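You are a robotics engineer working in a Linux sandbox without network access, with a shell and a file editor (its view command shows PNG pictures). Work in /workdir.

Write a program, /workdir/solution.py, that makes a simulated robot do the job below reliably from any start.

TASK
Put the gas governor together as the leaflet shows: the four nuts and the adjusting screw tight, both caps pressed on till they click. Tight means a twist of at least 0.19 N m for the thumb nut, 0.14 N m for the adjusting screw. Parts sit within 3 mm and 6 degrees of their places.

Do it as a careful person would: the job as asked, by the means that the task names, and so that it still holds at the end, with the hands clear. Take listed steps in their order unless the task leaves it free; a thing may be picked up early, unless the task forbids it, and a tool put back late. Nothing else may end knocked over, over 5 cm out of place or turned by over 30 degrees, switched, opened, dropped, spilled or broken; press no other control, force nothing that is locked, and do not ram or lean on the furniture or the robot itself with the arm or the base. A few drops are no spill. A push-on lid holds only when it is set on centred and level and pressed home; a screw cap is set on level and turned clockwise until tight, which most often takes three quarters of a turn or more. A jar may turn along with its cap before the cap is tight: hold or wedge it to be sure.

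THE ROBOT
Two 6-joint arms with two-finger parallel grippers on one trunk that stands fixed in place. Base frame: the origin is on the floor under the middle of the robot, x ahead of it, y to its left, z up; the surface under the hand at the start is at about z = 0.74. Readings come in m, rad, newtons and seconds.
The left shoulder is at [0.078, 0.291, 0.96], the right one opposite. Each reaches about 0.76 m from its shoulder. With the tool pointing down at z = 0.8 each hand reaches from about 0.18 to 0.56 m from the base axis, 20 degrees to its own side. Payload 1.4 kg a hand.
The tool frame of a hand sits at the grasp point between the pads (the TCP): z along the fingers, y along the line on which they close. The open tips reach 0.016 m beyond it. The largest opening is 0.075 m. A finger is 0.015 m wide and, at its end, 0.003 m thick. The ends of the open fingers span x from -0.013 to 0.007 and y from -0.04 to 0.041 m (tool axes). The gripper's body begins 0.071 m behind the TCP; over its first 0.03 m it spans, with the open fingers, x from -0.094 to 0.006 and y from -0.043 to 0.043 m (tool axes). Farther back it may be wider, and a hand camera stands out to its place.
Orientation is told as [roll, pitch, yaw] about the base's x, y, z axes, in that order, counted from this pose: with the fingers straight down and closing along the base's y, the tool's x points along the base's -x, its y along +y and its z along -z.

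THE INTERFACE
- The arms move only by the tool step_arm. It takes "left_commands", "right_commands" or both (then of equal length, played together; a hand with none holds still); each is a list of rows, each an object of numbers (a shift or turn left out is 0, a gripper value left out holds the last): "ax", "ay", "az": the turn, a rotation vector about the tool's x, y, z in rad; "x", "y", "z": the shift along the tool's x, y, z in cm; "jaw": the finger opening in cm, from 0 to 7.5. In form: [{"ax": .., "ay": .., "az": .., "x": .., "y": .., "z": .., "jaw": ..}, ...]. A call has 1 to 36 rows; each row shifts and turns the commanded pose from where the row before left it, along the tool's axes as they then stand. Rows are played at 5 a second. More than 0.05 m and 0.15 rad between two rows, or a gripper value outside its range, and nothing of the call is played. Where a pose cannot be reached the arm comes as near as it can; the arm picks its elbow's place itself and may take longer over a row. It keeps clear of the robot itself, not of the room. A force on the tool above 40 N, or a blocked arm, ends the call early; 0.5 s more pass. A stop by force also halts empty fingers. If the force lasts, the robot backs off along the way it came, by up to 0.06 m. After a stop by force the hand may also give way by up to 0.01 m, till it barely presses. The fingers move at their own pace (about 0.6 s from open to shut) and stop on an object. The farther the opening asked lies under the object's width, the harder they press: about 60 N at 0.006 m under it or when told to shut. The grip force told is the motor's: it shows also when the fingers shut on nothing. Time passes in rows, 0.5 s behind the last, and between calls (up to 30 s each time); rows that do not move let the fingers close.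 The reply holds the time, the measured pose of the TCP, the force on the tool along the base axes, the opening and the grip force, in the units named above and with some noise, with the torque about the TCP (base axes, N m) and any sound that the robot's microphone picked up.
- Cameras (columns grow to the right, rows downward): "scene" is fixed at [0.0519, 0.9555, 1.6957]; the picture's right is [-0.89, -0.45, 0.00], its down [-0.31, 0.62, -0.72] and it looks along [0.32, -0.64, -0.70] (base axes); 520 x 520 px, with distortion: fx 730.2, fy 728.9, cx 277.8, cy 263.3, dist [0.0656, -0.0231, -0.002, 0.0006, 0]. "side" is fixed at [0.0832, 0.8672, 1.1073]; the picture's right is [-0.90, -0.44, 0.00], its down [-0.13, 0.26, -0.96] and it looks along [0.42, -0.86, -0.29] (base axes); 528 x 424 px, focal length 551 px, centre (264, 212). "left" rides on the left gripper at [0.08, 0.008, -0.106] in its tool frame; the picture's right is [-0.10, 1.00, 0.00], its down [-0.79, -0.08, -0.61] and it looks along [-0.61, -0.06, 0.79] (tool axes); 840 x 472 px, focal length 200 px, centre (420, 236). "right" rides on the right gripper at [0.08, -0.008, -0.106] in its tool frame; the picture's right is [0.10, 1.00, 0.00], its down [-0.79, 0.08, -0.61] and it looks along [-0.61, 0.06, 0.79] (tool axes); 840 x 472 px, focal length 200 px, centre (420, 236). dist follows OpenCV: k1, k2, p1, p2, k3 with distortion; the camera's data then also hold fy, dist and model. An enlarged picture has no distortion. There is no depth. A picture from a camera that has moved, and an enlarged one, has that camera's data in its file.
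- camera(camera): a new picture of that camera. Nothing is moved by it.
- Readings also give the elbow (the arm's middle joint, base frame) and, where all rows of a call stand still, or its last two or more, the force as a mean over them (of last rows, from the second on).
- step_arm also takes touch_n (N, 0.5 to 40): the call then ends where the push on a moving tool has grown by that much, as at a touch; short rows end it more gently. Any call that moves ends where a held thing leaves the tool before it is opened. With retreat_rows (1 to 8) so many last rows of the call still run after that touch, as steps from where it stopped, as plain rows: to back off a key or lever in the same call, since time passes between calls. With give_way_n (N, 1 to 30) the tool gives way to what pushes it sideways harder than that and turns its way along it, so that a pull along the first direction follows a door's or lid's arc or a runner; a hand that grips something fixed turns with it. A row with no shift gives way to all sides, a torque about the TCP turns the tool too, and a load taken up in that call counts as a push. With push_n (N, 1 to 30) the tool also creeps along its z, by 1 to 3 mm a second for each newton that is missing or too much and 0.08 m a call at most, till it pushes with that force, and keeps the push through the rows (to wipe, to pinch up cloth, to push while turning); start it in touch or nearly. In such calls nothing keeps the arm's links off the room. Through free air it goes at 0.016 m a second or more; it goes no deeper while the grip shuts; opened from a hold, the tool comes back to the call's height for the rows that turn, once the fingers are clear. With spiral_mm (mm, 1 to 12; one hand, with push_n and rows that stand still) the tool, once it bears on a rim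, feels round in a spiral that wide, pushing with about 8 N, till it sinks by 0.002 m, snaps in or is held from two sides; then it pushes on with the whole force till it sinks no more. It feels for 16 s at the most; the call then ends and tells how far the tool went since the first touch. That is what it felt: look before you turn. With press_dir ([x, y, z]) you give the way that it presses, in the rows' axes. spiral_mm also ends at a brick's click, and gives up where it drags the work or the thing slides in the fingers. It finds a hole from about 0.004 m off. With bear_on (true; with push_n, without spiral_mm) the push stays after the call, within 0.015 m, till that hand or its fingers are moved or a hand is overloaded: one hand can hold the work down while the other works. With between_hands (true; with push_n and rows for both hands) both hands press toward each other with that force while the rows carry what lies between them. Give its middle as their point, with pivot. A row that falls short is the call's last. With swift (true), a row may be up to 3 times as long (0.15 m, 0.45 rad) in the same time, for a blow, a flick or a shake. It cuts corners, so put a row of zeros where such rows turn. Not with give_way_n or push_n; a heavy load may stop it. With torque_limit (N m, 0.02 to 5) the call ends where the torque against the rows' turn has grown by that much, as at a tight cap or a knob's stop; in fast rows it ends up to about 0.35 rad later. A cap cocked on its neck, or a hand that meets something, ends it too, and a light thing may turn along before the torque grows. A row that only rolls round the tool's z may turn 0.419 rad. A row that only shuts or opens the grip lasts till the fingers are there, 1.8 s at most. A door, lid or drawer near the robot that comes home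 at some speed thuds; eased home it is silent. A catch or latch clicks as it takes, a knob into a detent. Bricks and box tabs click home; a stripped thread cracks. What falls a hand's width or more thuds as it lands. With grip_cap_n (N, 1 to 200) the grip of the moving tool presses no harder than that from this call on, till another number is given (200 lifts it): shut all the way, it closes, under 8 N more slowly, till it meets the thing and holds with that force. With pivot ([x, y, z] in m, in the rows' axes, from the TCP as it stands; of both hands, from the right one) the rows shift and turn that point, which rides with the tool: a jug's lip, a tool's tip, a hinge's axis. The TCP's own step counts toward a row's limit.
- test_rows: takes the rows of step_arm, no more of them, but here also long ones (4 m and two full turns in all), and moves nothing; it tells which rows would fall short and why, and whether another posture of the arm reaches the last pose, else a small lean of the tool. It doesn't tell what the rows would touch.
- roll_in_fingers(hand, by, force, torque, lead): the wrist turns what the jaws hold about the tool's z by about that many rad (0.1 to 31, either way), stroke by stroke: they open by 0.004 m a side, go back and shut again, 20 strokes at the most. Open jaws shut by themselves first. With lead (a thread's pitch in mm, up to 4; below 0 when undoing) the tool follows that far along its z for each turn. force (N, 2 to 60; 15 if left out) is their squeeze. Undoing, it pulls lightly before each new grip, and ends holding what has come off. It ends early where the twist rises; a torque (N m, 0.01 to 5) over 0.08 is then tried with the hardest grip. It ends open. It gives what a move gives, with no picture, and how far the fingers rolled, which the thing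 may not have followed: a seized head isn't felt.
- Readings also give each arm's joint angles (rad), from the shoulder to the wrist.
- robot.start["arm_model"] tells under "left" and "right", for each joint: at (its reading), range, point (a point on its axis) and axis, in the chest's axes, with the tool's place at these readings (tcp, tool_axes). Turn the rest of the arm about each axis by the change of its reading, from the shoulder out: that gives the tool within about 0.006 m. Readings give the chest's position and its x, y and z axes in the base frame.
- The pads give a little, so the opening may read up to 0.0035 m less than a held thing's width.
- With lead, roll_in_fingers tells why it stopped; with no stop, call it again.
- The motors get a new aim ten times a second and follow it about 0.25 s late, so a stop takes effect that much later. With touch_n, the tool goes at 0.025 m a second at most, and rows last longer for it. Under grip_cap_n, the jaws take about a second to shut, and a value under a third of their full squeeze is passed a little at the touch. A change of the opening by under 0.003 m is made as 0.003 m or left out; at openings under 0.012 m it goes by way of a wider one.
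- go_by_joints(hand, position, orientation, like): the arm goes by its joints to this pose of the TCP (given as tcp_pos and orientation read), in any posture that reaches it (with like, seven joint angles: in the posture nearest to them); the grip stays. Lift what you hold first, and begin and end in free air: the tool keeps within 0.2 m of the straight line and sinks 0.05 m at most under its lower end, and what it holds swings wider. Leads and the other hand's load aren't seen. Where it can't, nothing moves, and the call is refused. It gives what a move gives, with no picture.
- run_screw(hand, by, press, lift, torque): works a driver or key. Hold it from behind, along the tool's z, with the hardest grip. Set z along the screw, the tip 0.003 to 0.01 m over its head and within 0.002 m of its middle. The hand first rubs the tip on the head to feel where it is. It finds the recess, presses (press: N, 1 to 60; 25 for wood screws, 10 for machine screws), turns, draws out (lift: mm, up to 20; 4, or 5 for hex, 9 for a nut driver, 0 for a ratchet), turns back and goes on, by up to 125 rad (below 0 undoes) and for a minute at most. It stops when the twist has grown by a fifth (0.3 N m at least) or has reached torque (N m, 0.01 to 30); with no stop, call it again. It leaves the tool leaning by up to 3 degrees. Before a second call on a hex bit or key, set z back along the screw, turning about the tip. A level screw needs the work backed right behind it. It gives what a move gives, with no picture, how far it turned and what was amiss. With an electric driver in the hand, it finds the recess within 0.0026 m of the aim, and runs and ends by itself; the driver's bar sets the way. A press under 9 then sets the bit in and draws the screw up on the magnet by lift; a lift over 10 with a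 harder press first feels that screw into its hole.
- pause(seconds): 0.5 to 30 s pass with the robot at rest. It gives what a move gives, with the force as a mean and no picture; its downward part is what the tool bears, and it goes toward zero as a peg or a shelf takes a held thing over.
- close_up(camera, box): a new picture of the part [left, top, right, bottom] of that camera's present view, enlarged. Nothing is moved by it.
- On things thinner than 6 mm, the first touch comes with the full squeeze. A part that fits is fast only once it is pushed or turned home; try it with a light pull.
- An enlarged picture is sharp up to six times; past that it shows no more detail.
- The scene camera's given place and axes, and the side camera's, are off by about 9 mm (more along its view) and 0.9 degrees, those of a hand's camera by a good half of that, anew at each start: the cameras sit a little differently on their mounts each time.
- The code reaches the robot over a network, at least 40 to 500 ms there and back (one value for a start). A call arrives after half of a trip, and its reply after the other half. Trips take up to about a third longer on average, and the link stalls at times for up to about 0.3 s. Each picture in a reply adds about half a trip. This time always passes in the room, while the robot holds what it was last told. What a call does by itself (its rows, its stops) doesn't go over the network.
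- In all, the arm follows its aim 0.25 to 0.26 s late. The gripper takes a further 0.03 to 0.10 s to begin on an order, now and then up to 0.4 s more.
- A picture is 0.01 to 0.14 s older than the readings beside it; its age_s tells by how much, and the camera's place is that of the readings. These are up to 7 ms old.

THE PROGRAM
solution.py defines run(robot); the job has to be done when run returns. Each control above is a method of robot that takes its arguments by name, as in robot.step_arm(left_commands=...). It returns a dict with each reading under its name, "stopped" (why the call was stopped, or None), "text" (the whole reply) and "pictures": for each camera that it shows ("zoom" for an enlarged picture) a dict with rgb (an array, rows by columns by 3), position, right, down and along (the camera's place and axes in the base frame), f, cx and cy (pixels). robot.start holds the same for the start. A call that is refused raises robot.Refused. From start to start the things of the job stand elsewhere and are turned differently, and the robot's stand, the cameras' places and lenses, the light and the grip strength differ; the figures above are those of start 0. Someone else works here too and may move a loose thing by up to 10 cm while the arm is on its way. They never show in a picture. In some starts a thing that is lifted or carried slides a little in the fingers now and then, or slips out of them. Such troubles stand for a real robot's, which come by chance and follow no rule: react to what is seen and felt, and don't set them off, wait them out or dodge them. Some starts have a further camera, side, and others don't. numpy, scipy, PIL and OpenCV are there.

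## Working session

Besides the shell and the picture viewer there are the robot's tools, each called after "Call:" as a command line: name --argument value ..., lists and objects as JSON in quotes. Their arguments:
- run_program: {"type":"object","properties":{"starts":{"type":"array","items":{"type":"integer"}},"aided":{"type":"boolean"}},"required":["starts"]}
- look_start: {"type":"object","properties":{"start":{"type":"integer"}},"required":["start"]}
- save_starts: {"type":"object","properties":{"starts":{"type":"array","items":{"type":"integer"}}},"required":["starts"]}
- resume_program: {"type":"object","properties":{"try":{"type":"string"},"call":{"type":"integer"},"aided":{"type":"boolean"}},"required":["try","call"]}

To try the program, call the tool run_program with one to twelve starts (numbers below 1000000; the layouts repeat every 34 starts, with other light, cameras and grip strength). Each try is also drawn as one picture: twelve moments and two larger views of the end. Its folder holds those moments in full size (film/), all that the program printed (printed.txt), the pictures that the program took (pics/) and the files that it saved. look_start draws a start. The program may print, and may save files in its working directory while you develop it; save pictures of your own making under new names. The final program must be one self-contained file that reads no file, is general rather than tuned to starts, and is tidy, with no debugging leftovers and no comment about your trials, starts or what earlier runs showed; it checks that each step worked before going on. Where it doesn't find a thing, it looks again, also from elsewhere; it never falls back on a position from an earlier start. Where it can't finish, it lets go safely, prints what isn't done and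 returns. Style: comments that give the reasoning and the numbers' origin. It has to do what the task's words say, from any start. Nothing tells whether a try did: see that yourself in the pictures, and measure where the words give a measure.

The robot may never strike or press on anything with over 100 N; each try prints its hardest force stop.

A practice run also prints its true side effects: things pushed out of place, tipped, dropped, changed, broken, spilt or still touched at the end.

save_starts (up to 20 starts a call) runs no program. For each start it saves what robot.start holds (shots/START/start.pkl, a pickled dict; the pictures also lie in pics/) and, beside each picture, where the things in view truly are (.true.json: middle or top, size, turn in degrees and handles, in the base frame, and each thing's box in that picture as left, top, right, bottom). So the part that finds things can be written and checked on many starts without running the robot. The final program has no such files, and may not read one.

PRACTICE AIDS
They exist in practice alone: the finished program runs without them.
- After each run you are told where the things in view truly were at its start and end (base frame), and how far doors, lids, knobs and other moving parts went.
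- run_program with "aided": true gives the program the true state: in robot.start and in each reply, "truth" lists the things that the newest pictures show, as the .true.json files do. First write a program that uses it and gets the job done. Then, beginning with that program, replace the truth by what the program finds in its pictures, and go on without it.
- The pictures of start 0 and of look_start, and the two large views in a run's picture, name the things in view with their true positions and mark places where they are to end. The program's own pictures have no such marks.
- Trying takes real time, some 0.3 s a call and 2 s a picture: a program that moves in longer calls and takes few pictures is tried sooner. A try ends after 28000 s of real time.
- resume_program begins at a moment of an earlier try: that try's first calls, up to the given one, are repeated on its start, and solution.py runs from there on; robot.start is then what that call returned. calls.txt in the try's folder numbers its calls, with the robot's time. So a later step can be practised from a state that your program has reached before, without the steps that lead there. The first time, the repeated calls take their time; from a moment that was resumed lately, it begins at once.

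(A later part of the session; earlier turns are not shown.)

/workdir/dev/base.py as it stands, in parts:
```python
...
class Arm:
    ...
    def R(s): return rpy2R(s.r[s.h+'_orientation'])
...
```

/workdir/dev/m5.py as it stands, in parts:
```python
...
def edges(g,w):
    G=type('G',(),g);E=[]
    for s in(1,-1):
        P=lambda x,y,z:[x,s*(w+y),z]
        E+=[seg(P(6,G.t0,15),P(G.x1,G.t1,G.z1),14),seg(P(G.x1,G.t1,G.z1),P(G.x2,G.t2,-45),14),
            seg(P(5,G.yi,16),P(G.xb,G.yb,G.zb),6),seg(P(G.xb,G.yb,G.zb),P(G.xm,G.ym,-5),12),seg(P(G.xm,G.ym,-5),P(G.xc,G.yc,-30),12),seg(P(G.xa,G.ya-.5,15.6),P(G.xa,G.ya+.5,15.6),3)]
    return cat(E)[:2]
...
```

```bash
mkdir -p /workdir/src; cd /workdir; cat > src/10_geometry.py <<'E'
import math

import cv2
import numpy as np
from scipy import ndimage
from scipy.optimize import least_squares

# Lengths are in mm and angles in rad throughout; the robot's m and cm are converted in Arm.
TABLE = 740.0  # height of the bench, from the task
UP = np.array([0.0, 0.0, 1.0])


class Trouble(Exception):
    """A step did not work out."""


# ---------------------------------------------------------------- rigid motions

def rotation(vector):
    return cv2.Rodrigues(np.asarray(vector, float))[0]


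def rotvec(matrix):
    """Rotation vector of a matrix; OpenCV's own rounds small turns off to zero."""
    axis = 0.5 * np.array([matrix[2, 1] - matrix[1, 2], matrix[0, 2] - matrix[2, 0], matrix[1, 0] - matrix[0, 1]])
    sine, cosine = np.linalg.norm(axis), 0.5 * (np.trace(matrix) - 1)
    if cosine < -0.9:
        return cv2.Rodrigues(np.ascontiguousarray(matrix))[0].ravel()
    return axis * (math.atan2(sine, cosine) / sine if sine > 1e-9 else 1.0)


def about_z(angle):
    return rotation([0, 0, angle])


def unit(v):
    v = np.asarray(v, float)
    return v / (np.linalg.norm(v, axis=-1, keepdims=True) + 1e-12)


def turn_onto(a, b):
    """The shortest turn that takes the direction a to b."""
    axis = np.cross(a, b)
    return rotation(unit(axis) * math.atan2(np.linalg.norm(axis), np.dot(a, b)))


def wrap(angle, period=2 * math.pi):
    return (angle + period / 2) % period - period / 2


def orthonormal(matrix):
    u, _, v = np.linalg.svd(np.array(matrix, float))
    return u @ v


class Pose:
    """A frame: axes R (columns) and origin t. `a @ b` chains frames or maps points."""

    def __init__(self, t=(0, 0, 0), R=None):
        self.t = np.array(t, float)
        self.R = np.eye(3) if R is None else np.array(R, float)

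    def __matmul__(self, other):
        if isinstance(other, Pose):
            return Pose(self.R @ other.t + self.t, self.R @ other.R)
        return np.asarray(other, float) @ self.R.T + self.t

    def inv(self):
        return Pose(-self.R.T @ self.t, self.R.T)

    def moved(self, shift):
        return Pose(self.t + shift, self.R)

    def raised(self, height):
        return self.moved(UP * height)

    @property
    def yaw(self):
        return math.atan2(self.R[1, 0] - self.R[0, 1], self.R[0, 0] + self.R[1, 1])

    @property
    def lean(self):
        return math.acos(min(1.0, self.R[2, 2]))


def standing(xy, yaw=0.0, z=TABLE):
    return Pose([xy[0], xy[1], z], about_z(yaw))


def pointing_down(heading, tilt=0.0):
    """Tool axes with the camera looking along `heading`, the fingers leaning that way by `tilt`."""
    return about_z(heading) @ rotation([0, -tilt, 0]) @ np.diag([-1.0, 1.0, -1.0])


def heading_of(tool):
    return math.atan2(-tool.R[0, 1], tool.R[1, 1])

E
cat > src/20_shapes.py <<'E'

# ---------------------------------------------------------------- shapes
# All sizes were measured in enlarged pictures of the parts. A part's frame has its origin in the
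# middle of its foot and z up its axis, the way it stands on the bench and sits in the governor.

SKIN = 0.2  # solids are shrunk by this much, so that an edge is not hidden by its own faces


class Shape:
    """Edges that show in pictures, and the solid that hides what lies behind it."""

    def __init__(self, radius, height, symmetry=0.0):
        self.radius, self.height, self.symmetry = radius, height, symmetry  # symmetry 0: round
        self.edges, self.walls, self.solids = [], [], []

    def line(self, a, b, spacing=3.0):
        a, b = np.array(a, float), np.array(b, float)
        n = max(2, round(np.linalg.norm(b - a) / spacing))
        along = 0.06 + 0.88 * (np.arange(n) + 0.5) / n
        self.edges.append(np.c_[a + along[:, None] * (b - a), np.tile(unit(b - a), (n, 1))])
        return self

    def polygon(self, corners, z, spacing=3.0):
        for a, b in zip(corners, np.roll(corners, -1, 0)):
            self.line([*a, z], [*b, z], spacing)
        return self

    def ring(self, r, z, at=(0, 0)):
        n = int(np.clip(4 * r, 12, 56))
        a = (np.arange(n) + 0.5) * 2 * np.pi / n
        c, s = np.cos(a), np.sin(a)
        self.edges.append(np.c_[at[0] + r * c, at[1] + r * s, np.full(n, z), -s, c, 0 * a])
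        return self

    def turned(self, profile, bore=0.0, at=(0, 0), no_edge=()):
        """A round solid from its (radius, height) corners, bottom to top, with a bore through it."""
        radii, heights = np.array(profile, float).T
        for i, (r, z) in enumerate(profile):
            if i not in no_edge:
                self.ring(r, z, at)
            if i and r == radii[i - 1] and z - heights[i - 1] > 3:
                self.walls.append((*at, r, heights[i - 1], z))
        if bore:
            self.ring(bore, heights[-1], at)
        steps = heights + 1e-4 * np.arange(len(heights))

        def solid(x, y, z):
            r = np.hypot(x - at[0], y - at[1])
            return (r < np.interp(z + SKIN, steps, radii, 0, 0) - SKIN) & (r > (bore + SKIN if bore else -1))
        self.solids.append(solid)
        return self

    def plate(self, half, thickness, hole=0.0, hollow=lambda r, z: False):
        """A square with 6 mm cut off its corners, and holes for the studs."""
        cut = half - 6
        corners = [(half, cut), (cut, half), (-cut, half), (-half, cut),
                   (-half, -cut), (-cut, -half), (cut, -half), (half, -cut)]
        self.polygon(corners, thickness)
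        if thickness > 3:
            self.polygon(corners, 0, 8.0)
        if thickness > 20:
            for corner in corners:
                self.line([*corner, 0], [*corner, thickness], 6.0)
        for stud in STUDS if hole else []:
            self.ring(hole, thickness, stud)
        self.solids.append(lambda x, y, z: (np.maximum(abs(x), abs(y)) < half - SKIN)
                           & (abs(x) + abs(y) < half + cut - SKIN) & (z > 0) & (z < thickness - SKIN)
                           & np.logical_not(hollow(np.hypot(x, y), z)))
        return self

    def plus(self, other, offset):
        """This shape with another one fixed to it."""
        dx, dy, dz = offset
        both = Shape(self.radius, max(self.height, dz + other.height), self.symmetry)
        both.edges = self.edges + [e + [dx, dy, dz, 0, 0, 0] for e in other.edges]
        both.walls = self.walls + [(x + dx, y + dy, r, a + dz, b + dz) for x, y, r, a, b in other.walls]
        both.solids = self.solids + [lambda x, y, z: other.contains(np.stack([x - dx, y - dy, z - dz], -1))]
        return both

    def contains(self, points):
        near = ((np.hypot(points[..., 0], points[..., 1]) < self.radius + 1)
                & (points[..., 2] > -1) & (points[..., 2] < self.height + 1))
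        inside = np.zeros(near.shape, bool)
        x, y, z = points[near].T
        inside[near] = np.any([solid(x, y, z) for solid in self.solids], 0)
        return inside

    def outline(self, eye):
        """Points and directions of all edges, with the cylinders' flanks as seen from `eye`."""
        flanks = Shape(0, 0)
        for x, y, r, z0, z1 in self.walls:
            dx, dy = eye[0] - x, eye[1] - y
            half = math.acos(min(1.0, r / (math.hypot(dx, dy) + 1e-9)))
            for a in math.atan2(dy, dx) + np.array([half, -half]):
                foot = x + r * math.cos(a), y + r * math.sin(a)
                flanks.line([*foot, z0], [*foot, z1], 2.2)
        rows = np.vstack(self.edges + flanks.edges)
        return rows[:, :3], rows[:, 3:]


STUDS = [(39.0, 39.0), (-39.0, 39.0), (-39.0, -39.0), (39.0, -39.0)]
STUD_TOP = 70.0
NIPPLE = (64.0, 0.0)  # the test point, on the port along the body's +x
NIPPLE_TOP = 54.0


def body_shape():
    body = Shape(78, STUD_TOP, 2 * math.pi)
    body.plate(50, 46, hollow=lambda r, z: ((r < 33) & (z > 38 - SKIN)) | ((r < 19 + SKIN) & (z > 12)))
    recess = [(33 * math.cos(a), 33 * math.sin(a)) for a in np.arange(16) * math.pi / 8]
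    body.polygon(recess, 46, 4.0).polygon(recess, 38, 4.0).ring(18.9, 38)
    for stud in STUDS:
        body.turned([(3, 46), (3, 68), (1.7, STUD_TOP)], at=stud, no_edge=(0, 1))
    hexagon = [(21 * math.cos(a), 20 + 21 * math.sin(a)) for a in np.arange(6) * math.pi / 3]
    for side in (1, -1):
        for a, b in zip(hexagon, np.roll(hexagon, 1, 0)):
            body.line([50 * side, *a], [73.9 * side, *a], 4.0).line([73.9 * side, *a], [73.9 * side, *b], 4.0)
    body.solids.append(lambda x, y, z: (abs(x) > 49) & (abs(x) < 73.9 - SKIN) & (abs(z - 20) < 18.2 - SKIN)
                       & (0.866 * abs(y) + 0.5 * abs(z - 20) < 18.2 - SKIN))
    return body.turned([(6.5, 38), (6.5, 42), (3.9, 42), (3.9, 52.5), (2.9, NIPPLE_TOP)], at=NIPPLE,
                       no_edge=(0, 1, 2, 3))


SHAPES = {
    'body': body_shape(),
    'filter ring': Shape(18, 33).turned([(17.9, 1), (17.9, 33)], bore=14.5),
    'valve spindle': Shape(13.5, 44).turned([(13.5, 1.6), (13.5, 5.6), (6.25, 5.6), (6.25, 33.7), (4, 33.7),
                                             (4, 41.4), (2.55, 44)]),
    'diaphragm': Shape(66, 19.5, math.pi / 2).plate(49.5, 2, hole=3.6).turned(
        [(13.4, 2), (13.4, 14), (7.9, 14), (7.9, 18.2), (6.5, 19.5)]),
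    'spring': Shape(12, 38).turned([(12, 1), (12, 37)], bore=8.8),
    'spring button': Shape(13, 15).turned([(8, 0), (8, 5), (13, 5), (13, 13), (11.5, 15)], no_edge=(0, 1)),
    'cover': Shape(67, 71, math.pi / 2).plate(50, 6, hole=3.4, hollow=lambda r, z: r < 15).turned(
        [(34.8, 6), (17.85, 20.6), (17.85, 70.4)], bore=14.4),
    'thumb nut': Shape(12, 13).turned([(8, 0), (8, 4), (12, 4), (12, 13)], bore=3.15, no_edge=(0, 1)),
    'adjusting screw': Shape(14, 25).turned([(14, 2), (14, 11), (11.9, 11), (11.9, 23.6), (10.8, 24.8)]),
    'dust cap': Shape(21.5, 27).turned([(21.5, 0), (21.5, 25.5), (20, 27)]),
    'test point cap': Shape(7.5, 18).turned([(7.5, 0), (7.5, 15.8), (6.05, 18)]),
}


class Gripper:
    """The hand in the tool frame: two triangular plates, straight on the camera's side, and their slide."""

    TIP = 16.0

    def __init__(self, opening):
        self.half = opening / 2
        self.drawn = Shape(0, 0)
        for side in (1, -1):
            outer = [(6, 2.64, 15), (5.74, 7.61, -11.5), (7.1, 20.6, -45)]
            inner = [(5, 0.19, 16), (-6.45, 0.17, 16), (-22.4, 0.18, -5), (-46.4, 2.15, -30)]
            apex = [(5.5, 1.0, 15.6), (5.5, 2.0, 15.6)]
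            for chain, spacing in ((outer, 2.0), (inner, 2.5), (apex, 0.25)):
                points = [(x, side * (self.half + y), z) for x, y, z in chain]
                for a, b in zip(points, points[1:]):
                    self.drawn.line(a, b, spacing)

    def contains(self, points, margin=0.6):
        x, out, up = points[..., 0], abs(points[..., 1]) - self.half, self.TIP - points[..., 2]
        thickness = np.interp(up, [0, 27, 61, 70], [2.7, 7.6, 20.6, 23])
        back = np.interp(up, [0, 21, 46, 58, 66], [6.5, 22.4, 46.4, 64, 94])
        finger = ((up > -margin) & (out > -margin + 0.4) & (out < thickness + margin)
                  & (x < 6.3 + margin) & (x > -back - margin))
        slide = (up > 69 - margin) & (out < 23 + margin) & (x < 8 + margin) & (x > -94 - margin)
        return (finger | slide) & (up < 100)

E
cat > src/30_fitting.py <<'E'

# ---------------------------------------------------------------- fitting shapes to pictures

class View:
    """A picture, with the camera's frame (x right, y down, z ahead) as well as it is known."""

    def __init__(self, picture, camera, blockers=()):
        self.rgb, self.camera, self.blockers = picture['rgb'], camera, list(blockers)
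        self.f = picture['f']
        self.centre = np.array([picture['cx'], picture['cy']]) - 0.5
        self.size = np.array(self.rgb.shape[1::-1])
        self._smooth = None

    @property
    def smooth(self):
        """Lightly smoothed, with dark tones lifted, so that black parts show against black fingers."""
        if self._smooth is None:
            blurred = cv2.GaussianBlur(self.rgb.astype(np.float32), (0, 0), 0.9)
            self._smooth = 255 * ((blurred + 8) / 263) ** np.float32(0.7)
        return self._smooth

    def project(self, points):
        seen = self.camera.inv() @ points
        return seen[..., :2] / np.maximum(seen[..., 2:], 1.0) * self.f + self.centre

    def on_plane(self, pixels, z):
        """Where the rays through these pixels meet a level plane."""
        flat = (np.asarray(pixels, float) - self.centre) / self.f
        rays = np.concatenate([flat, np.ones_like(flat[..., :1])], -1) @ self.camera.R.T
        return self.camera.t + rays * ((z - self.camera.t[2]) / np.minimum(rays[..., 2:], -1e-3))

    def within(self, pixels, border=3):
        return np.all((pixels > border) & (pixels < self.size - 1 - border), -1)

    def scale(self, point):
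        """Pixels per mm at a point."""
        return self.f / max((self.camera.inv() @ point)[2], 1.0)

    def unhidden(self, points, solids):
        """Walks from each point toward the camera, finely at first, to see if anything is in the way."""
        steps = np.r_[np.arange(0.7, 8, 0.6), np.arange(8, 150, 1.8)]
        rays = self.camera.t - points
        length = np.linalg.norm(rays, axis=1)[:, None]
        path = points[:, None] + (rays / length)[:, None] * np.minimum(steps, length)[..., None]
        clear = np.ones(len(points), bool)
        for solid, pose in solids:
            clear[clear] = ~solid.contains(pose.inv() @ path[clear]).any(1)
        return clear

    def visible_edges(self, shape, pose, others=()):
        points, directions = shape.outline(pose.inv() @ self.camera.t)
        solids = ([(shape, pose)] if shape.solids else []) + list(others) + self.blockers
        keep = self.unhidden(pose @ points, solids)
        return points[keep], directions[keep]

    def edge_pixels(self, pose, points, directions):
        """The pixels of edge points, and the edges' normals there."""
        pixels = self.project(pose @ points)
        along = unit(self.project(pose @ (points + 0.05 * directions)) - pixels)
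        return pixels, along[:, ::-1] * [1, -1]

    def crossings(self, pixels, normals, reach):
        """Where the colour steps along each normal (px), and how surely each step is an edge (0 to 1)."""
        s = np.arange(-reach - 1, reach + 1.01, 0.5)
        line = pixels[:, None] + normals[:, None] * s[:, None]
        profile = 0
        for aside in (-2, -1, 0, 1, 2):
            spots = (line + aside * (normals[:, ::-1] * [1, -1])[:, None]).astype(np.float32)
            profile = profile + cv2.remap(self.smooth, spots[..., 0], spots[..., 1], cv2.INTER_CUBIC,
                                          borderMode=cv2.BORDER_REPLICATE) / 5
        slope = np.linalg.norm(profile[:, 2:] - profile[:, :-2], axis=2)
        before, here, after = slope[:, :-2], slope[:, 1:-1], slope[:, 2:]
        offsets = s[2:-2] + 0.25 * np.clip((before - after) / np.minimum(before - 2 * here + after, -1e-6), -1, 1)
        # The mat's grain gives slopes of up to 4 grey levels a pixel, real edges 8 and more.
        return offsets, np.where((here >= before) & (here >= after), here ** 2 / (here ** 2 + 6.0 ** 2), 0)


class Fit:
    def __init__(self, pose, support, shown, spread=None):
        self.pose = pose
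        self.support = support  # how much of the outline that should show was found, 0 to 1
        self.shown = shown  # number of edge points that should show
        self.spread = spread  # covariance of the pose: shifts and turns along its own axes


def edge_field(view, centre, half, shrink):
    """Edge directions round a pixel as doubled-angle vectors, so that a dot product compares them."""
    n = int(half / shrink)
    to_picture = np.array([[shrink, 0, centre[0] - n * shrink], [0, shrink, centre[1] - n * shrink]], float)
    source = view.smooth if shrink < 1.3 else cv2.GaussianBlur(view.smooth, (0, 0), 0.45 * shrink)
    patch = cv2.warpAffine(source, to_picture, (2 * n + 1, 2 * n + 1), borderMode=cv2.BORDER_REPLICATE,
                           flags=cv2.INTER_LINEAR | cv2.WARP_INVERSE_MAP)
    gx, gy = cv2.Sobel(patch, -1, 1, 0) / 8, cv2.Sobel(patch, -1, 0, 1) / 8
    energy = (gx * gx + gy * gy).sum(2) + (7.0 + 1.5 * shrink) ** 2
    field = np.dstack([(gx * gx - gy * gy).sum(2) / energy, (2 * gx * gy).sum(2) / energy])
    return cv2.GaussianBlur(field, (0, 0), 0.7), n


def search(view, shape, pose, reach, others=(), yaws=(0.0,), ranges=(1.0,), keep=1):
    """Slides the outline over the picture, by up to `reach` mm, turned by `yaws` and moved along the
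    line of sight by the factors `ranges`. Returns the best few poses."""
    middle = pose @ [0, 0, shape.height / 2]
    scale, centre = view.scale(middle), view.project(middle)
    shrink = max(1.0, scale * max(shape.radius, reach / 2, 18) / 45)
    slide = int(reach * scale / shrink) + 1
    field, n = edge_field(view, centre, 1.9 * math.hypot(shape.radius, shape.height / 2) * scale / min(ranges)
                          + (slide + 2) * shrink, shrink)
    planes = np.ascontiguousarray(field.transpose(2, 0, 1))
    windows = np.lib.stride_tricks.sliding_window_view(planes, (2 * slide + 1,) * 2, (1, 2))
    found = []
    for yaw in yaws:
        turned = pose @ Pose(R=about_z(yaw))
        points, directions = view.visible_edges(shape, turned, others)
        stride = len(points) // 160 + 1
        for factor in ranges if len(points) > 10 else ():
            trial = turned.moved((middle - view.camera.t) * (factor - 1))
            pixels, normals = view.edge_pixels(trial, points[::stride], directions[::stride])
            cells = np.clip(np.round((pixels - centre) / shrink).astype(int) + n - slide, 0, 2 * (n - slide))
            score = np.zeros((2 * slide + 1,) * 2, np.float32)
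            for (u, v), (a, b) in zip(cells, normals):
                score = cv2.scaleAdd(windows[0, v, u], a * a - b * b, score)
                score = cv2.scaleAdd(windows[1, v, u], 2 * a * b, score)
            v, u = np.unravel_index(score.argmax(), score.shape)
            shift = view.camera.R @ np.array([u - slide, v - slide, 0]) * shrink * factor / scale
            found.append((score[v, u] / len(cells), trial.moved(shift)))
    return [pose for _, pose in sorted(found, key=lambda item: -item[0])[:keep]]


def refine(view, shape, pose, sigmas, others=(), prior=None, reach=2.0):
    """Pulls the outline onto the picture's edges within `reach` mm. `sigmas` tell how far the pose may
    be from `prior`: shifts and turns along its own axes, about the shape's middle."""
    middle = Pose([0, 0, shape.height / 2])
    prior = (prior or pose) @ middle
    stiffness = np.diag(1 / np.square(sigmas))
    scale = view.scale(pose @ middle.t)
    fine = max(0.6, 0.12 * scale)  # px: the meshes' facets stray about 0.1 mm from true circles
    start = max(reach * scale, 3.0)
    for span, widths in ((start, [start / 2, start / 3, start / 5]), (4 * fine, [2 * fine, 1.4 * fine, fine, fine])):
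        points, directions = view.visible_edges(shape, pose, others)
        pixels, normals = view.edge_pixels(pose, points, directions)
        keep = view.within(pixels)
        if keep.sum() < 12:
            return Fit(pose, 0.0, 0)
        points, pixels, normals = points[keep], pixels[keep], normals[keep]
        offsets, sureness = view.crossings(pixels, normals, span)
        rows = np.arange(len(points))
        for width in np.maximum(widths, fine):
            def across(p):
                return ((view.project(p @ points) - pixels) * normals).sum(1)

            def nudged(d):
                return pose @ middle @ Pose(d[:3], rotation(d[3:])) @ middle.inv()
            now = across(pose)
            misses = offsets - now[:, None]
            pull = sureness * np.exp(-0.5 * (misses / width) ** 2)
            best = pull.argmax(1)
            miss, pull = misses[rows, best], pull[rows, best]
            # Neighbouring points err alike, hence a doubt of 1.5 widths for each of them.
            weight = pull / (1.5 * width) ** 2
            slopes = np.array([(across(nudged(d)) - now) / 1e-4 for d in 1e-4 * np.eye(6)]).T
            astray = (pose @ middle).inv() @ prior
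            information = slopes.T @ (slopes * weight[:, None]) + stiffness
            step = np.linalg.solve(information, slopes.T @ (weight * miss)
                                   + stiffness @ np.r_[astray.t, rotvec(astray.R)])
            pose = nudged(step)
    return Fit(pose, float(pull.mean()), len(points), np.linalg.inv(information))


def locate(view, shape, pose, reach, sigmas, others=(), yaws=(0.0,), ranges=(1.0,), keep=2):
    """The best fit of a shape that is expected near `pose`."""
    fits = [Fit(pose, 0.0, 0)]
    for start in search(view, shape, pose, reach, others, yaws, ranges, keep):
        fits.append(refine(view, shape, start, sigmas, others, reach=max(1.2, shape.radius / 25)))
    return max(fits, key=lambda fit: fit.support)

E
cat > src/40_arm.py <<'E'

# ---------------------------------------------------------------- the arms

class Link:
    """The robot and its latest reply."""

    def __init__(self, robot):
        self.robot, self.reply = robot, robot.start

    def call(self, control, **arguments):
        self.reply = getattr(self.robot, control)(**arguments)
        return self.reply


class Arm:
    """One arm. `read` is the tool's frame by the motors, `pose` the same with what the camera has
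    taught about their error. All moves are given in the corrected terms."""

    JOINTS = [0, 1, 3, 4, 5, 6]  # the model's third joint does not move

    def __init__(self, link, name):
        self.link, self.name = link, name
        start = link.robot.start
        model = start['arm_model'][name]
        chest = np.array(start['chest position'])
        self.points = 1000 * (np.array(model['point'])[self.JOINTS] + chest)
        self.axes = unit(np.array(model['axis'])[self.JOINTS])
        self.zero = np.array(model['at'])[self.JOINTS]
        self.limits = np.array(model['range'])[self.JOINTS]
        self.home = Pose(1000 * (model['tcp'] + chest), orthonormal(model['tool_axes']).T)
        self.base = self.points[0, :2]
        self.side = math.copysign(1, self.base[1])
        picture = start['pictures'][name]
        axes = orthonormal([picture['right'], picture['down'], picture['along']]).T
        self.mount = self.read.inv() @ Pose(1000 * np.array(picture['position']), axes)
        self.lens = {key: picture[key] for key in ('f', 'cx', 'cy')}
        self.error = np.zeros(12)
        self.held = None  # (shape, its pose in the tool frame)

    # readings

    def reading(self, key):
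        return np.array(self.link.reply[f'{self.name}_{key}'])

    @property
    def read(self):
        roll, pitch, yaw = self.reading('orientation')
        turn = about_z(yaw) @ rotation([0, pitch, 0]) @ rotation([roll, 0, 0])
        return Pose(1000 * self.reading('tcp_pos'), turn @ pointing_down(0))

    @property
    def joints(self):
        return self.reading('joint angles')[self.JOINTS]

    @property
    def opening(self):
        return 1000 * float(self.reading('opening'))

    @property
    def pose(self):
        return self.corrected(self.read, self.joints)

    # kinematics

    def chain(self, joints):
        """The tool's frame, and each joint's point and axis, at these angles."""
        frame, points, axes = Pose(), [], []
        for point, axis, angle in zip(self.points, self.axes, joints - self.zero):
            points.append(frame @ point)
            axes.append(frame.R @ axis)
            turn = rotation(axis * angle)
            frame = frame @ Pose(point - turn @ point, turn)
        return frame @ self.home, np.array(points), np.array(axes)

    def solve(self, pose, guess=None):
        """Joint angles for a pose, and how far (rad) they stay from any limit; negative if out of reach."""
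        if guess is None:
            out = pose.t[:2] - self.base
            bearing = math.atan2(out[1], out[0])
            guess = [-self.side * bearing, 0.6, 1.4, 1.1, 1.57, self.side * wrap(heading_of(pose) - bearing)]
        joints = np.array(guess, float)
        for _ in range(25):
            tool, points, axes = self.chain(joints)
            miss = np.r_[pose.t - tool.t, 200 * rotvec(pose.R @ tool.R.T)]
            if np.linalg.norm(miss) < 0.05:
                # The elbow is straight at 0.24 rad; close to that the arm cannot move outward.
                return joints, min(*(joints - self.limits[:, 0]), *(self.limits[:, 1] - joints), joints[2] - 0.42)
            slopes = np.r_[np.cross(axes, tool.t - points).T, 200 * axes.T]
            step = slopes.T @ np.linalg.solve(slopes @ slopes.T + 4 * np.eye(6), miss)
            joints += step * min(1.0, 0.4 / abs(step).max())
            joints[2] = max(joints[2], 0.3)
        return joints, -1.0

    def corrected(self, read, joints, error=None):
        """The error is made of zero offsets of the joints, and a turn and a shift along the base axes."""
        error = self.error if error is None else error
        slip = self.chain(joints + error[:6])[0] @ self.chain(joints)[0].inv() @ read
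        return Pose(slip.t + error[9:], rotation(error[6:9]) @ slip.R)

    def as_read(self, pose):
        """The reading, and the joint angles and their margin, at which the tool truly has this pose."""
        read, joints = pose, None
        for _ in range(3):
            joints, margin = self.solve(read, joints)
            now = self.corrected(read, joints)
            read = Pose(read.t + pose.t - now.t, pose.R @ now.R.T @ read.R)
        return read, joints, margin

    # moves

    def play(self, reads, opening=None, **options):
        """Runs through these readings in turn, a row for each."""
        rows, last = [], self.read
        for read in reads:
            step = last.inv() @ read
            rows.append(dict(zip(('x', 'y', 'z', 'ax', 'ay', 'az'), map(float, [*step.t / 10, *rotvec(step.R)]))))
            last = read
        if opening is not None:
            rows[0]['jaw'] = float(np.clip(opening, 0, 75)) / 10
        for first in range(0, len(rows), 36):
            reply = self.link.call('step_arm', **{f'{self.name}_commands': rows[first:first + 36]}, **options)
            if reply['stopped']:
                break
        return reply

    def line(self, pose, stride=25.0, swing=0.12, **options):
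        """Moves straight to a pose, by at most `stride` mm and `swing` rad a row."""
        start, goal = self.read, self.as_read(pose)[0]
        shift, turn = goal.t - start.t, rotvec(start.R.T @ goal.R)
        n = max(1, math.ceil(np.linalg.norm(shift) / stride), math.ceil(np.linalg.norm(turn) / swing))
        return self.play([Pose(start.t + shift * k / n, start.R @ rotation(turn * k / n)) for k in range(1, n + 1)],
                         **options)

    def jaws(self, opening, **options):
        return self.link.call('step_arm', **{f'{self.name}_commands': [{'jaw': float(opening) / 10}]}, **options)

    # pictures

    def look(self, point=None, zoom=1.0):
        """A picture from the hand's camera, enlarged round a point."""
        pose = self.pose
        camera = pose @ self.mount
        if zoom <= 1:
            picture = self.link.robot.camera(camera=self.name)['pictures'][self.name]
        else:
            seen = camera.inv() @ point
            middle = np.array([self.lens['cx'], self.lens['cy']])
            half = np.floor(middle / zoom)
            centre = np.round(np.clip(seen[:2] / max(seen[2], 1) * self.lens['f'] + middle, half, 2 * middle - half))
            box = [int(v) for v in (*(centre - half), *(centre + half))]
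            picture = self.link.robot.close_up(camera=self.name, box=box)['pictures']['zoom']
        view = View(picture, camera, [(Gripper(self.opening), pose)])
        view.arm, view.tool, view.read, view.joints = self, pose, self.read, self.joints
        return view

    def calibrate_mount(self):
        """The camera sits some 5 mm off its given place. The outline of the fingers tells where."""
        for opening in (40, 60, 30):
            self.jaws(opening)
            view = self.look(self.pose @ [0, 0, -5], 3.5)
            view.blockers = []
            fingers = Gripper(self.opening).drawn
            fingers.radius = 45
            fit = locate(view, fingers, view.tool, 16, [6, 6, 6, 0.01, 0.002, 0.01],
                         ranges=np.arange(0.91, 1.1, 0.015), keep=3)
            if fit.support > 0.6:
                self.mount = fit.pose.inv() @ view.camera
                return fit
        raise Trouble(f'the {self.name} camera does not show its fingers')

E
cat > dev/build.py <<'E'
"""python3 dev/build.py [exp.py]: joins src/*.py (and an experiment) into solution.py"""
import glob,sys
txt=''.join(open(f).read() for f in sorted(glob.glob('/workdir/src/[0-9]*.py')))
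open('/workdir/dev/sol.py','w').write(txt)
for f in sys.argv[1:]: txt+='\n'+open(f).read()
open('/workdir/solution.py','w').write(txt)
E
cat > dev/dbg.py <<'E'
import pickle as _pk, time as _time
from PIL import Image as _Im
np.set_printoptions(precision=2,suppress=True,linewidth=170,floatmode='fixed')
NAMES={'governor body':'body','governor cover':'cover'}
def truths(reply):
    T={}
    for t in reply['truth']:
        T.setdefault(NAMES.get(t['name'],t['name']),[]).append(standing(np.array(t['centre'][:2])*1000,math.radians(t['yaw']),t['foot_top_z'][0]*1000))
    return T
def overlay(view,items):
    im=view.rgb.copy()
    for shape,pose,*others in items:
        pts,_=view.visible_edges(shape,pose,others[0] if others else ())
        for u,w in view.project(pose@pts):
            if abs(u)<3000 and abs(w)<3000: cv2.circle(im,(int(round(u*8)),int(round(w*8))),9,(255,0,255),-1,cv2.LINE_AA,3)
    return im
E
cat > dev/e1.py <<'E'
def run(robot):
    link=Link(robot);A=[Arm(link,'left'),Arm(link,'right')]
    T=truths(robot.start);data=[];rng=np.random.default_rng(0)
    for a in A: a.line(Pose([270,a.side*380,960],pointing_down(0)),40)
    for a in A:
        m0=a.mount;f=a.calibrate_mount();print(a.name,f.support,f.shown,(a.mount.t-m0.t),np.degrees(rotvec(a.mount.R@m0.R.T)),np.sqrt(np.diag(f.spread)))
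    for a in A:
        a.jaws(75)
        n=0
        for it in range(400):
            name=['body','cover','diaphragm'][it%3]
            if name not in T: continue
            o=T[name][0];out=o.t[:2]-a.base;b=math.atan2(out[1],out[0])
            h=b+rng.uniform(-1.3,1.3);tilt=rng.choice([0,0,0.25,0.5]);z=rng.uniform(860,920);back=rng.uniform(20,110)
            p=Pose([o.t[0]-back*math.cos(h),o.t[1]-back*math.sin(h),z],pointing_down(h,tilt))
            if (p@a.mount).t[0]<220 or p.t[0]>480 or a.solve(p)[1]<0.05: continue
            q0=a.joints;q1=a.solve(p)[0];k=int(max(abs(q1-q0).max()/0.08,1))+1
            path=[a.chain(q0+(q1-q0)*j/k)[0] for j in range(1,k+1)]
            if min(x.t[2] for x in path)<850: continue
            try: a.play(path)
            except robot.Refused as e: print(e);continue
            mid=o@[0,0,30];v=a.look(mid,np.clip(np.linalg.norm((p@a.mount).t-mid)/85,1.5,4))
            fit=locate(v,SHAPES[name],o,45,[30,30,30,.1,.1,.1],ranges=np.arange(.9,1.11,.025),yaws=(-.06,0,.06),keep=3)
            fit=refine(v,SHAPES[name],fit.pose,[30,30,30,.1,.1,.1],reach=3)
            print(a.name,name,'%.2f'%fit.support,fit.pose.t-o.t,np.degrees(rotvec(fit.pose.R@o.R.T)),a.joints)
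            rel=v.tool.inv()@fit.pose
            data.append(dict(hand=a.name,name=name,support=fit.support,rel=(rel.t,rel.R),read=(v.read.t,v.read.R),q=v.joints,q0=q0,true=(o.t,o.R)))
            n+=1
            if n==16: break
        p=Pose([270,a.side*380,960],pointing_down(0));q0=a.joints;q1=a.solve(p)[0];k=int(max(abs(q1-q0).max()/0.08,1))+1
        a.play([a.chain(q0+(q1-q0)*j/k)[0] for j in range(1,k+1)])
    s=dict(robot.start)
    _pk.dump((s,data),open('data.pkl','wb'))
E
python3 dev/build.py dev/dbg.py dev/e1.py
```

```text
(no output)
```

Call:
run_program --starts '[1,7,13,19]' --aided true

```text
start 1: the program crashed; ended at 6 s after 4 calls; force stops 0; side effects: none; picture: runs/008_start1/film.png
truly, at the start (base frame, m): governor body middle [0.393, 0.178, 0.775], turned 1.0 degrees; filter ring middle [0.526, 0.104, 0.756], turned 89.0 degrees; valve spindle middle [0.354, 0.289, 0.762], turned 125.0 degrees; diaphragm middle [0.517, 0.475, 0.75], turned 162.0 degrees; spring middle [0.399, 0.414, 0.759], turned -131.0 degrees; spring button middle [0.325, 0.46, 0.747], turned 71.0 degrees; governor cover middle [0.559, -0.095, 0.775], turned -9.0 degrees; thumb nut middle [0.523, 0.174, 0.746], turned -158.0 degrees; thumb nut middle [0.431, 0.035, 0.746], turned -108.0 degrees; thumb nut middle [0.635, 0.248, 0.746], turned -136.0 degrees; thumb nut middle [0.495, 0.024, 0.746], turned 76.0 degrees; adjusting screw middle [0.332, -0.098, 0.752], turned 24.0 degrees; dust cap middle [0.657, 0.117, 0.753], turned -80.0 degrees; test point cap middle [0.488, 0.344, 0.749], turned 53.0 degrees
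truly, at the end (base frame, m): governor body middle [0.393, 0.178, 0.775], turned 1.0 degrees; filter ring middle [0.526, 0.104, 0.756], turned 89.0 degrees; valve spindle middle [0.354, 0.289, 0.762], turned 125.0 degrees; diaphragm middle [0.517, 0.475, 0.75], turned 162.0 degrees; spring middle [0.399, 0.414, 0.759], turned -131.0 degrees; spring button middle [0.325, 0.46, 0.747], turned 71.0 degrees; governor cover middle [0.559, -0.095, 0.775], turned -9.0 degrees; thumb nut middle [0.523, 0.174, 0.746], turned -158.0 degrees; thumb nut middle [0.431, 0.035, 0.746], turned -108.0 degrees; thumb nut middle [0.635, 0.248, 0.746], turned -136.0 degrees; thumb nut middle [0.495, 0.024, 0.746], turned 76.0 degrees; adjusting screw middle [0.332, -0.098, 0.752], turned 24.0 degrees; dust cap middle [0.657, 0.117, 0.753], turned -80.0 degrees; test point cap middle [0.488, 0.344, 0.749], turned 53.0 degrees
Traceback (most recent call last):
  File "solution.py", line 633, in run
    m0=a.mount;f=a.calibrate_mount();print(a.name,f.support,f.shown,(a.mount.t-m0.t),np.degrees(rotvec(a.mount.R@m0.R.T)),np.sqrt(np.diag(f.spread)))
                 ~~~~~~~~~~~~~~~~~^^
  File "solution.py", line 603, in calibrate_mount
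    fit = locate(view, fingers, view.tool, 16, [6, 6, 6, 0.01, 0.002, 0.01],
  File "solution.py", line 436, in locate
    for start in search(view, shape, pose, reach, others, yaws, ranges, keep):
                 ~~~~~~^^^^^^^^^^^^^^^^^^^^^^^^^^^^^^^^^^^^^^^^^^^^^^^^^^^^^^
  File "solution.py", line 385, in search
    score = cv2.scaleAdd(windows[0, v, u], a * a - b * b, score)
cv2.error: OpenCV(4.12.0) /io/opencv/modules/core/src/matmul.dispatch.cpp:645: error: (-215:Assertion failed) type == _src2.type() in function 'scaleAdd'

start 7: the program crashed; ended at 4 s after 4 calls; force stops 0; side effects: none; picture: runs/008_start7/film.png
truly, at the start (base frame, m): governor body middle [0.4, 0.222, 0.775], turned 82.0 degrees; filter ring middle [0.421, -0.173, 0.756], turned -100.0 degrees; valve spindle middle [0.46, 0.065, 0.762], turned 25.0 degrees; diaphragm middle [0.563, 0.265, 0.75], turned -167.0 degrees; spring middle [0.282, 0.241, 0.759], turned -97.0 degrees; spring button middle [0.4, 0.076, 0.747], turned -71.0 degrees; governor cover middle [0.317, -0.317, 0.775], turned -168.0 degrees; thumb nut middle [0.455, -0.079, 0.746], turned 56.0 degrees; thumb nut middle [0.532, -0.154, 0.746], turned -5.0 degrees; thumb nut middle [0.529, 0.022, 0.746], turned 93.0 degrees; thumb nut middle [0.558, -0.328, 0.746], turned 78.0 degrees; adjusting screw middle [0.36, -0.049, 0.752], turned -90.0 degrees; dust cap middle [0.288, -0.169, 0.753], turned -107.0 degrees; test point cap middle [0.307, 0.344, 0.749], turned -157.0 degrees
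truly, at the end (base frame, m): governor body middle [0.4, 0.222, 0.775], turned 82.0 degrees; filter ring middle [0.421, -0.173, 0.756], turned -100.0 degrees; valve spindle middle [0.46, 0.065, 0.762], turned 25.0 degrees; diaphragm middle [0.563, 0.265, 0.75], turned -167.0 degrees; spring middle [0.282, 0.241, 0.759], turned -97.0 degrees; spring button middle [0.4, 0.076, 0.747], turned -71.0 degrees; governor cover middle [0.317, -0.317, 0.775], turned -168.0 degrees; thumb nut middle [0.455, -0.079, 0.746], turned 56.0 degrees; thumb nut middle [0.532, -0.154, 0.746], turned -5.0 degrees; thumb nut middle [0.529, 0.022, 0.746], turned 93.0 degrees; thumb nut middle [0.558, -0.328, 0.746], turned 78.0 degrees; adjusting screw middle [0.36, -0.049, 0.752], turned -90.0 degrees; dust cap middle [0.288, -0.169, 0.753], turned -107.0 degrees; test point cap middle [0.307, 0.344, 0.749], turned -157.0 degrees; swirl disc middle [0.445, 0.67, 0.791], turned -90.0 degrees; swirl disc rest middle [0.445, 0.67, 0.745], turned -90.0 degrees
Traceback (most recent call last):
  File "solution.py", line 633, in run
    m0=a.mount;f=a.calibrate_mount();print(a.name,f.support,f.shown,(a.mount.t-m0.t),np.degrees(rotvec(a.mount.R@m0.R.T)),np.sqrt(np.diag(f.spread)))
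                 ~~~~~~~~~~~~~~~~~^^
  File "solution.py", line 603, in calibrate_mount
    fit = locate(view, fingers, view.tool, 16, [6, 6, 6, 0.01, 0.002, 0.01],
  File "solution.py", line 436, in locate
    for start in search(view, shape, pose, reach, others, yaws, ranges, keep):
                 ~~~~~~^^^^^^^^^^^^^^^^^^^^^^^^^^^^^^^^^^^^^^^^^^^^^^^^^^^^^^
  File "solution.py", line 385, in search
    score = cv2.scaleAdd(windows[0, v, u], a * a - b * b, score)
cv2.error: OpenCV(4.12.0) /io/opencv/modules/core/src/matmul.dispatch.cpp:645: error: (-215:Assertion failed) type == _src2.type() in function 'scaleAdd'

start 13: the program crashed; ended at 6 s after 4 calls; force stops 0; side effects: none; picture: runs/008_start13/film.png
truly, at the start (base frame, m): governor body middle [0.478, 0.166, 0.775], turned -88.0 degrees; filter ring middle [0.519, 0.513, 0.756], turned -24.0 degrees; valve spindle middle [0.37, 0.118, 0.762], turned 70.0 degrees; diaphragm middle [0.511, 0.352, 0.75], turned 106.0 degrees; spring middle [0.376, 0.395, 0.759], turned -82.0 degrees; spring button middle [0.283, 0.371, 0.747], turned 105.0 degrees; governor cover middle [0.543, -0.047, 0.775], turned 145.0 degrees; thumb nut middle [0.353, -0.008, 0.746], turned 119.0 degrees; thumb nut middle [0.292, 0.29, 0.746], turned 25.0 degrees; thumb nut middle [0.287, -0.157, 0.746], turned -101.0 degrees; thumb nut middle [0.266, 0.026, 0.746], turned -104.0 degrees; adjusting screw middle [0.623, 0.154, 0.752], turned -80.0 degrees; dust cap middle [0.552, -0.172, 0.753], turned 116.0 degrees; test point cap middle [0.425, 0.295, 0.749], turned 168.0 degrees
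truly, at the end (base frame, m): governor body middle [0.478, 0.166, 0.775], turned -88.0 degrees; filter ring middle [0.519, 0.513, 0.756], turned -24.0 degrees; valve spindle middle [0.37, 0.118, 0.762], turned 70.0 degrees; diaphragm middle [0.511, 0.352, 0.75], turned 106.0 degrees; spring middle [0.376, 0.395, 0.759], turned -82.0 degrees; spring button middle [0.283, 0.371, 0.747], turned 105.0 degrees; governor cover middle [0.543, -0.047, 0.775], turned 145.0 degrees; thumb nut middle [0.353, -0.008, 0.746], turned 119.0 degrees; thumb nut middle [0.292, 0.29, 0.746], turned 25.0 degrees; thumb nut middle [0.287, -0.157, 0.746], turned -101.0 degrees; thumb nut middle [0.266, 0.026, 0.746], turned -104.0 degrees; adjusting screw middle [0.623, 0.154, 0.752], turned -80.0 degrees; dust cap middle [0.552, -0.172, 0.753], turned 116.0 degrees; test point cap middle [0.425, 0.295, 0.749], turned 168.0 degrees
Traceback (most recent call last):
  File "solution.py", line 633, in run
    m0=a.mount;f=a.calibrate_mount();print(a.name,f.support,f.shown,(a.mount.t-m0.t),np.degrees(rotvec(a.mount.R@m0.R.T)),np.sqrt(np.diag(f.spread)))
                 ~~~~~~~~~~~~~~~~~^^
  File "solution.py", line 603, in calibrate_mount
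    fit = locate(view, fingers, view.tool, 16, [6, 6, 6, 0.01, 0.002, 0.01],
  File "solution.py", line 436, in locate
    for start in search(view, shape, pose, reach, others, yaws, ranges, keep):
                 ~~~~~~^^^^^^^^^^^^^^^^^^^^^^^^^^^^^^^^^^^^^^^^^^^^^^^^^^^^^^
  File "solution.py", line 385, in search
    score = cv2.scaleAdd(windows[0, v, u], a * a - b * b, score)
cv2.error: OpenCV(4.12.0) /io/opencv/modules/core/src/matmul.dispatch.cpp:645: error: (-215:Assertion failed) type == _src2.type() in function 'scaleAdd'

start 19: the program crashed; ended at 3 s after 4 calls; force stops 0; side effects: none; picture: runs/008_start19/film.png
truly, at the start (base frame, m): governor body middle [0.498, -0.071, 0.775], turned 92.0 degrees; filter ring middle [0.41, 0.135, 0.756], turned 173.0 degrees; valve spindle middle [0.582, -0.14, 0.762], turned 102.0 degrees; diaphragm middle [0.409, 0.302, 0.75], turned -11.0 degrees; spring middle [0.51, 0.121, 0.759], turned -91.0 degrees; spring button middle [0.631, 0.212, 0.747], turned -115.0 degrees; governor cover middle [0.335, -0.287, 0.775], turned -81.0 degrees; thumb nut middle [0.556, -0.253, 0.746], turned 144.0 degrees; thumb nut middle [0.346, 0.014, 0.746], turned -176.0 degrees; thumb nut middle [0.643, -0.348, 0.746], turned -92.0 degrees; thumb nut middle [0.518, -0.201, 0.746], turned -99.0 degrees; adjusting screw middle [0.405, -0.144, 0.752], turned -10.0 degrees; dust cap middle [0.546, -0.375, 0.753], turned 133.0 degrees; test point cap middle [0.542, 0.18, 0.749], turned -87.0 degrees; swirl disc middle [0.495, 0.62, 0.791], turned -90.0 degrees; swirl disc rest middle [0.495, 0.62, 0.745], turned -90.0 degrees
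truly, at the end (base frame, m): governor body middle [0.498, -0.071, 0.775], turned 92.0 degrees; filter ring middle [0.41, 0.135, 0.756], turned 173.0 degrees; valve spindle middle [0.582, -0.14, 0.762], turned 102.0 degrees; diaphragm middle [0.409, 0.302, 0.75], turned -11.0 degrees; spring middle [0.51, 0.121, 0.759], turned -91.0 degrees; spring button middle [0.631, 0.212, 0.747], turned -115.0 degrees; governor cover middle [0.335, -0.287, 0.775], turned -81.0 degrees; thumb nut middle [0.556, -0.253, 0.746], turned 144.0 degrees; thumb nut middle [0.346, 0.014, 0.746], turned -176.0 degrees; thumb nut middle [0.643, -0.348, 0.746], turned -92.0 degrees; thumb nut middle [0.518, -0.201, 0.746], turned -99.0 degrees; adjusting screw middle [0.405, -0.144, 0.752], turned -10.0 degrees; dust cap middle [0.546, -0.375, 0.753], turned 133.0 degrees; test point cap middle [0.542, 0.18, 0.749], turned -87.0 degrees; swirl disc middle [0.495, 0.62, 0.791], turned -90.0 degrees; swirl disc rest middle [0.495, 0.62, 0.745], turned -90.0 degrees
Traceback (most recent call last):
  File "solution.py", line 633, in run
    m0=a.mount;f=a.calibrate_mount();print(a.name,f.support,f.shown,(a.mount.t-m0.t),np.degrees(rotvec(a.mount.R@m0.R.T)),np.sqrt(np.diag(f.spread)))
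                 ~~~~~~~~~~~~~~~~~^^
  File "solution.py", line 603, in calibrate_mount
    fit = locate(view, fingers, view.tool, 16, [6, 6, 6, 0.01, 0.002, 0.01],
  File "solution.py", line 436, in locate
    for start in search(view, shape, pose, reach, others, yaws, ranges, keep):
                 ~~~~~~^^^^^^^^^^^^^^^^^^^^^^^^^^^^^^^^^^^^^^^^^^^^^^^^^^^^^^
  File "solution.py", line 385, in search
    score = cv2.scaleAdd(windows[0, v, u], a * a - b * b, score)
cv2.error: OpenCV(4.12.0) /io/opencv/modules/core/src/matmul.dispatch.cpp:645: error: (-215:Assertion failed) type == _src2.type() in function 'scaleAdd'
```

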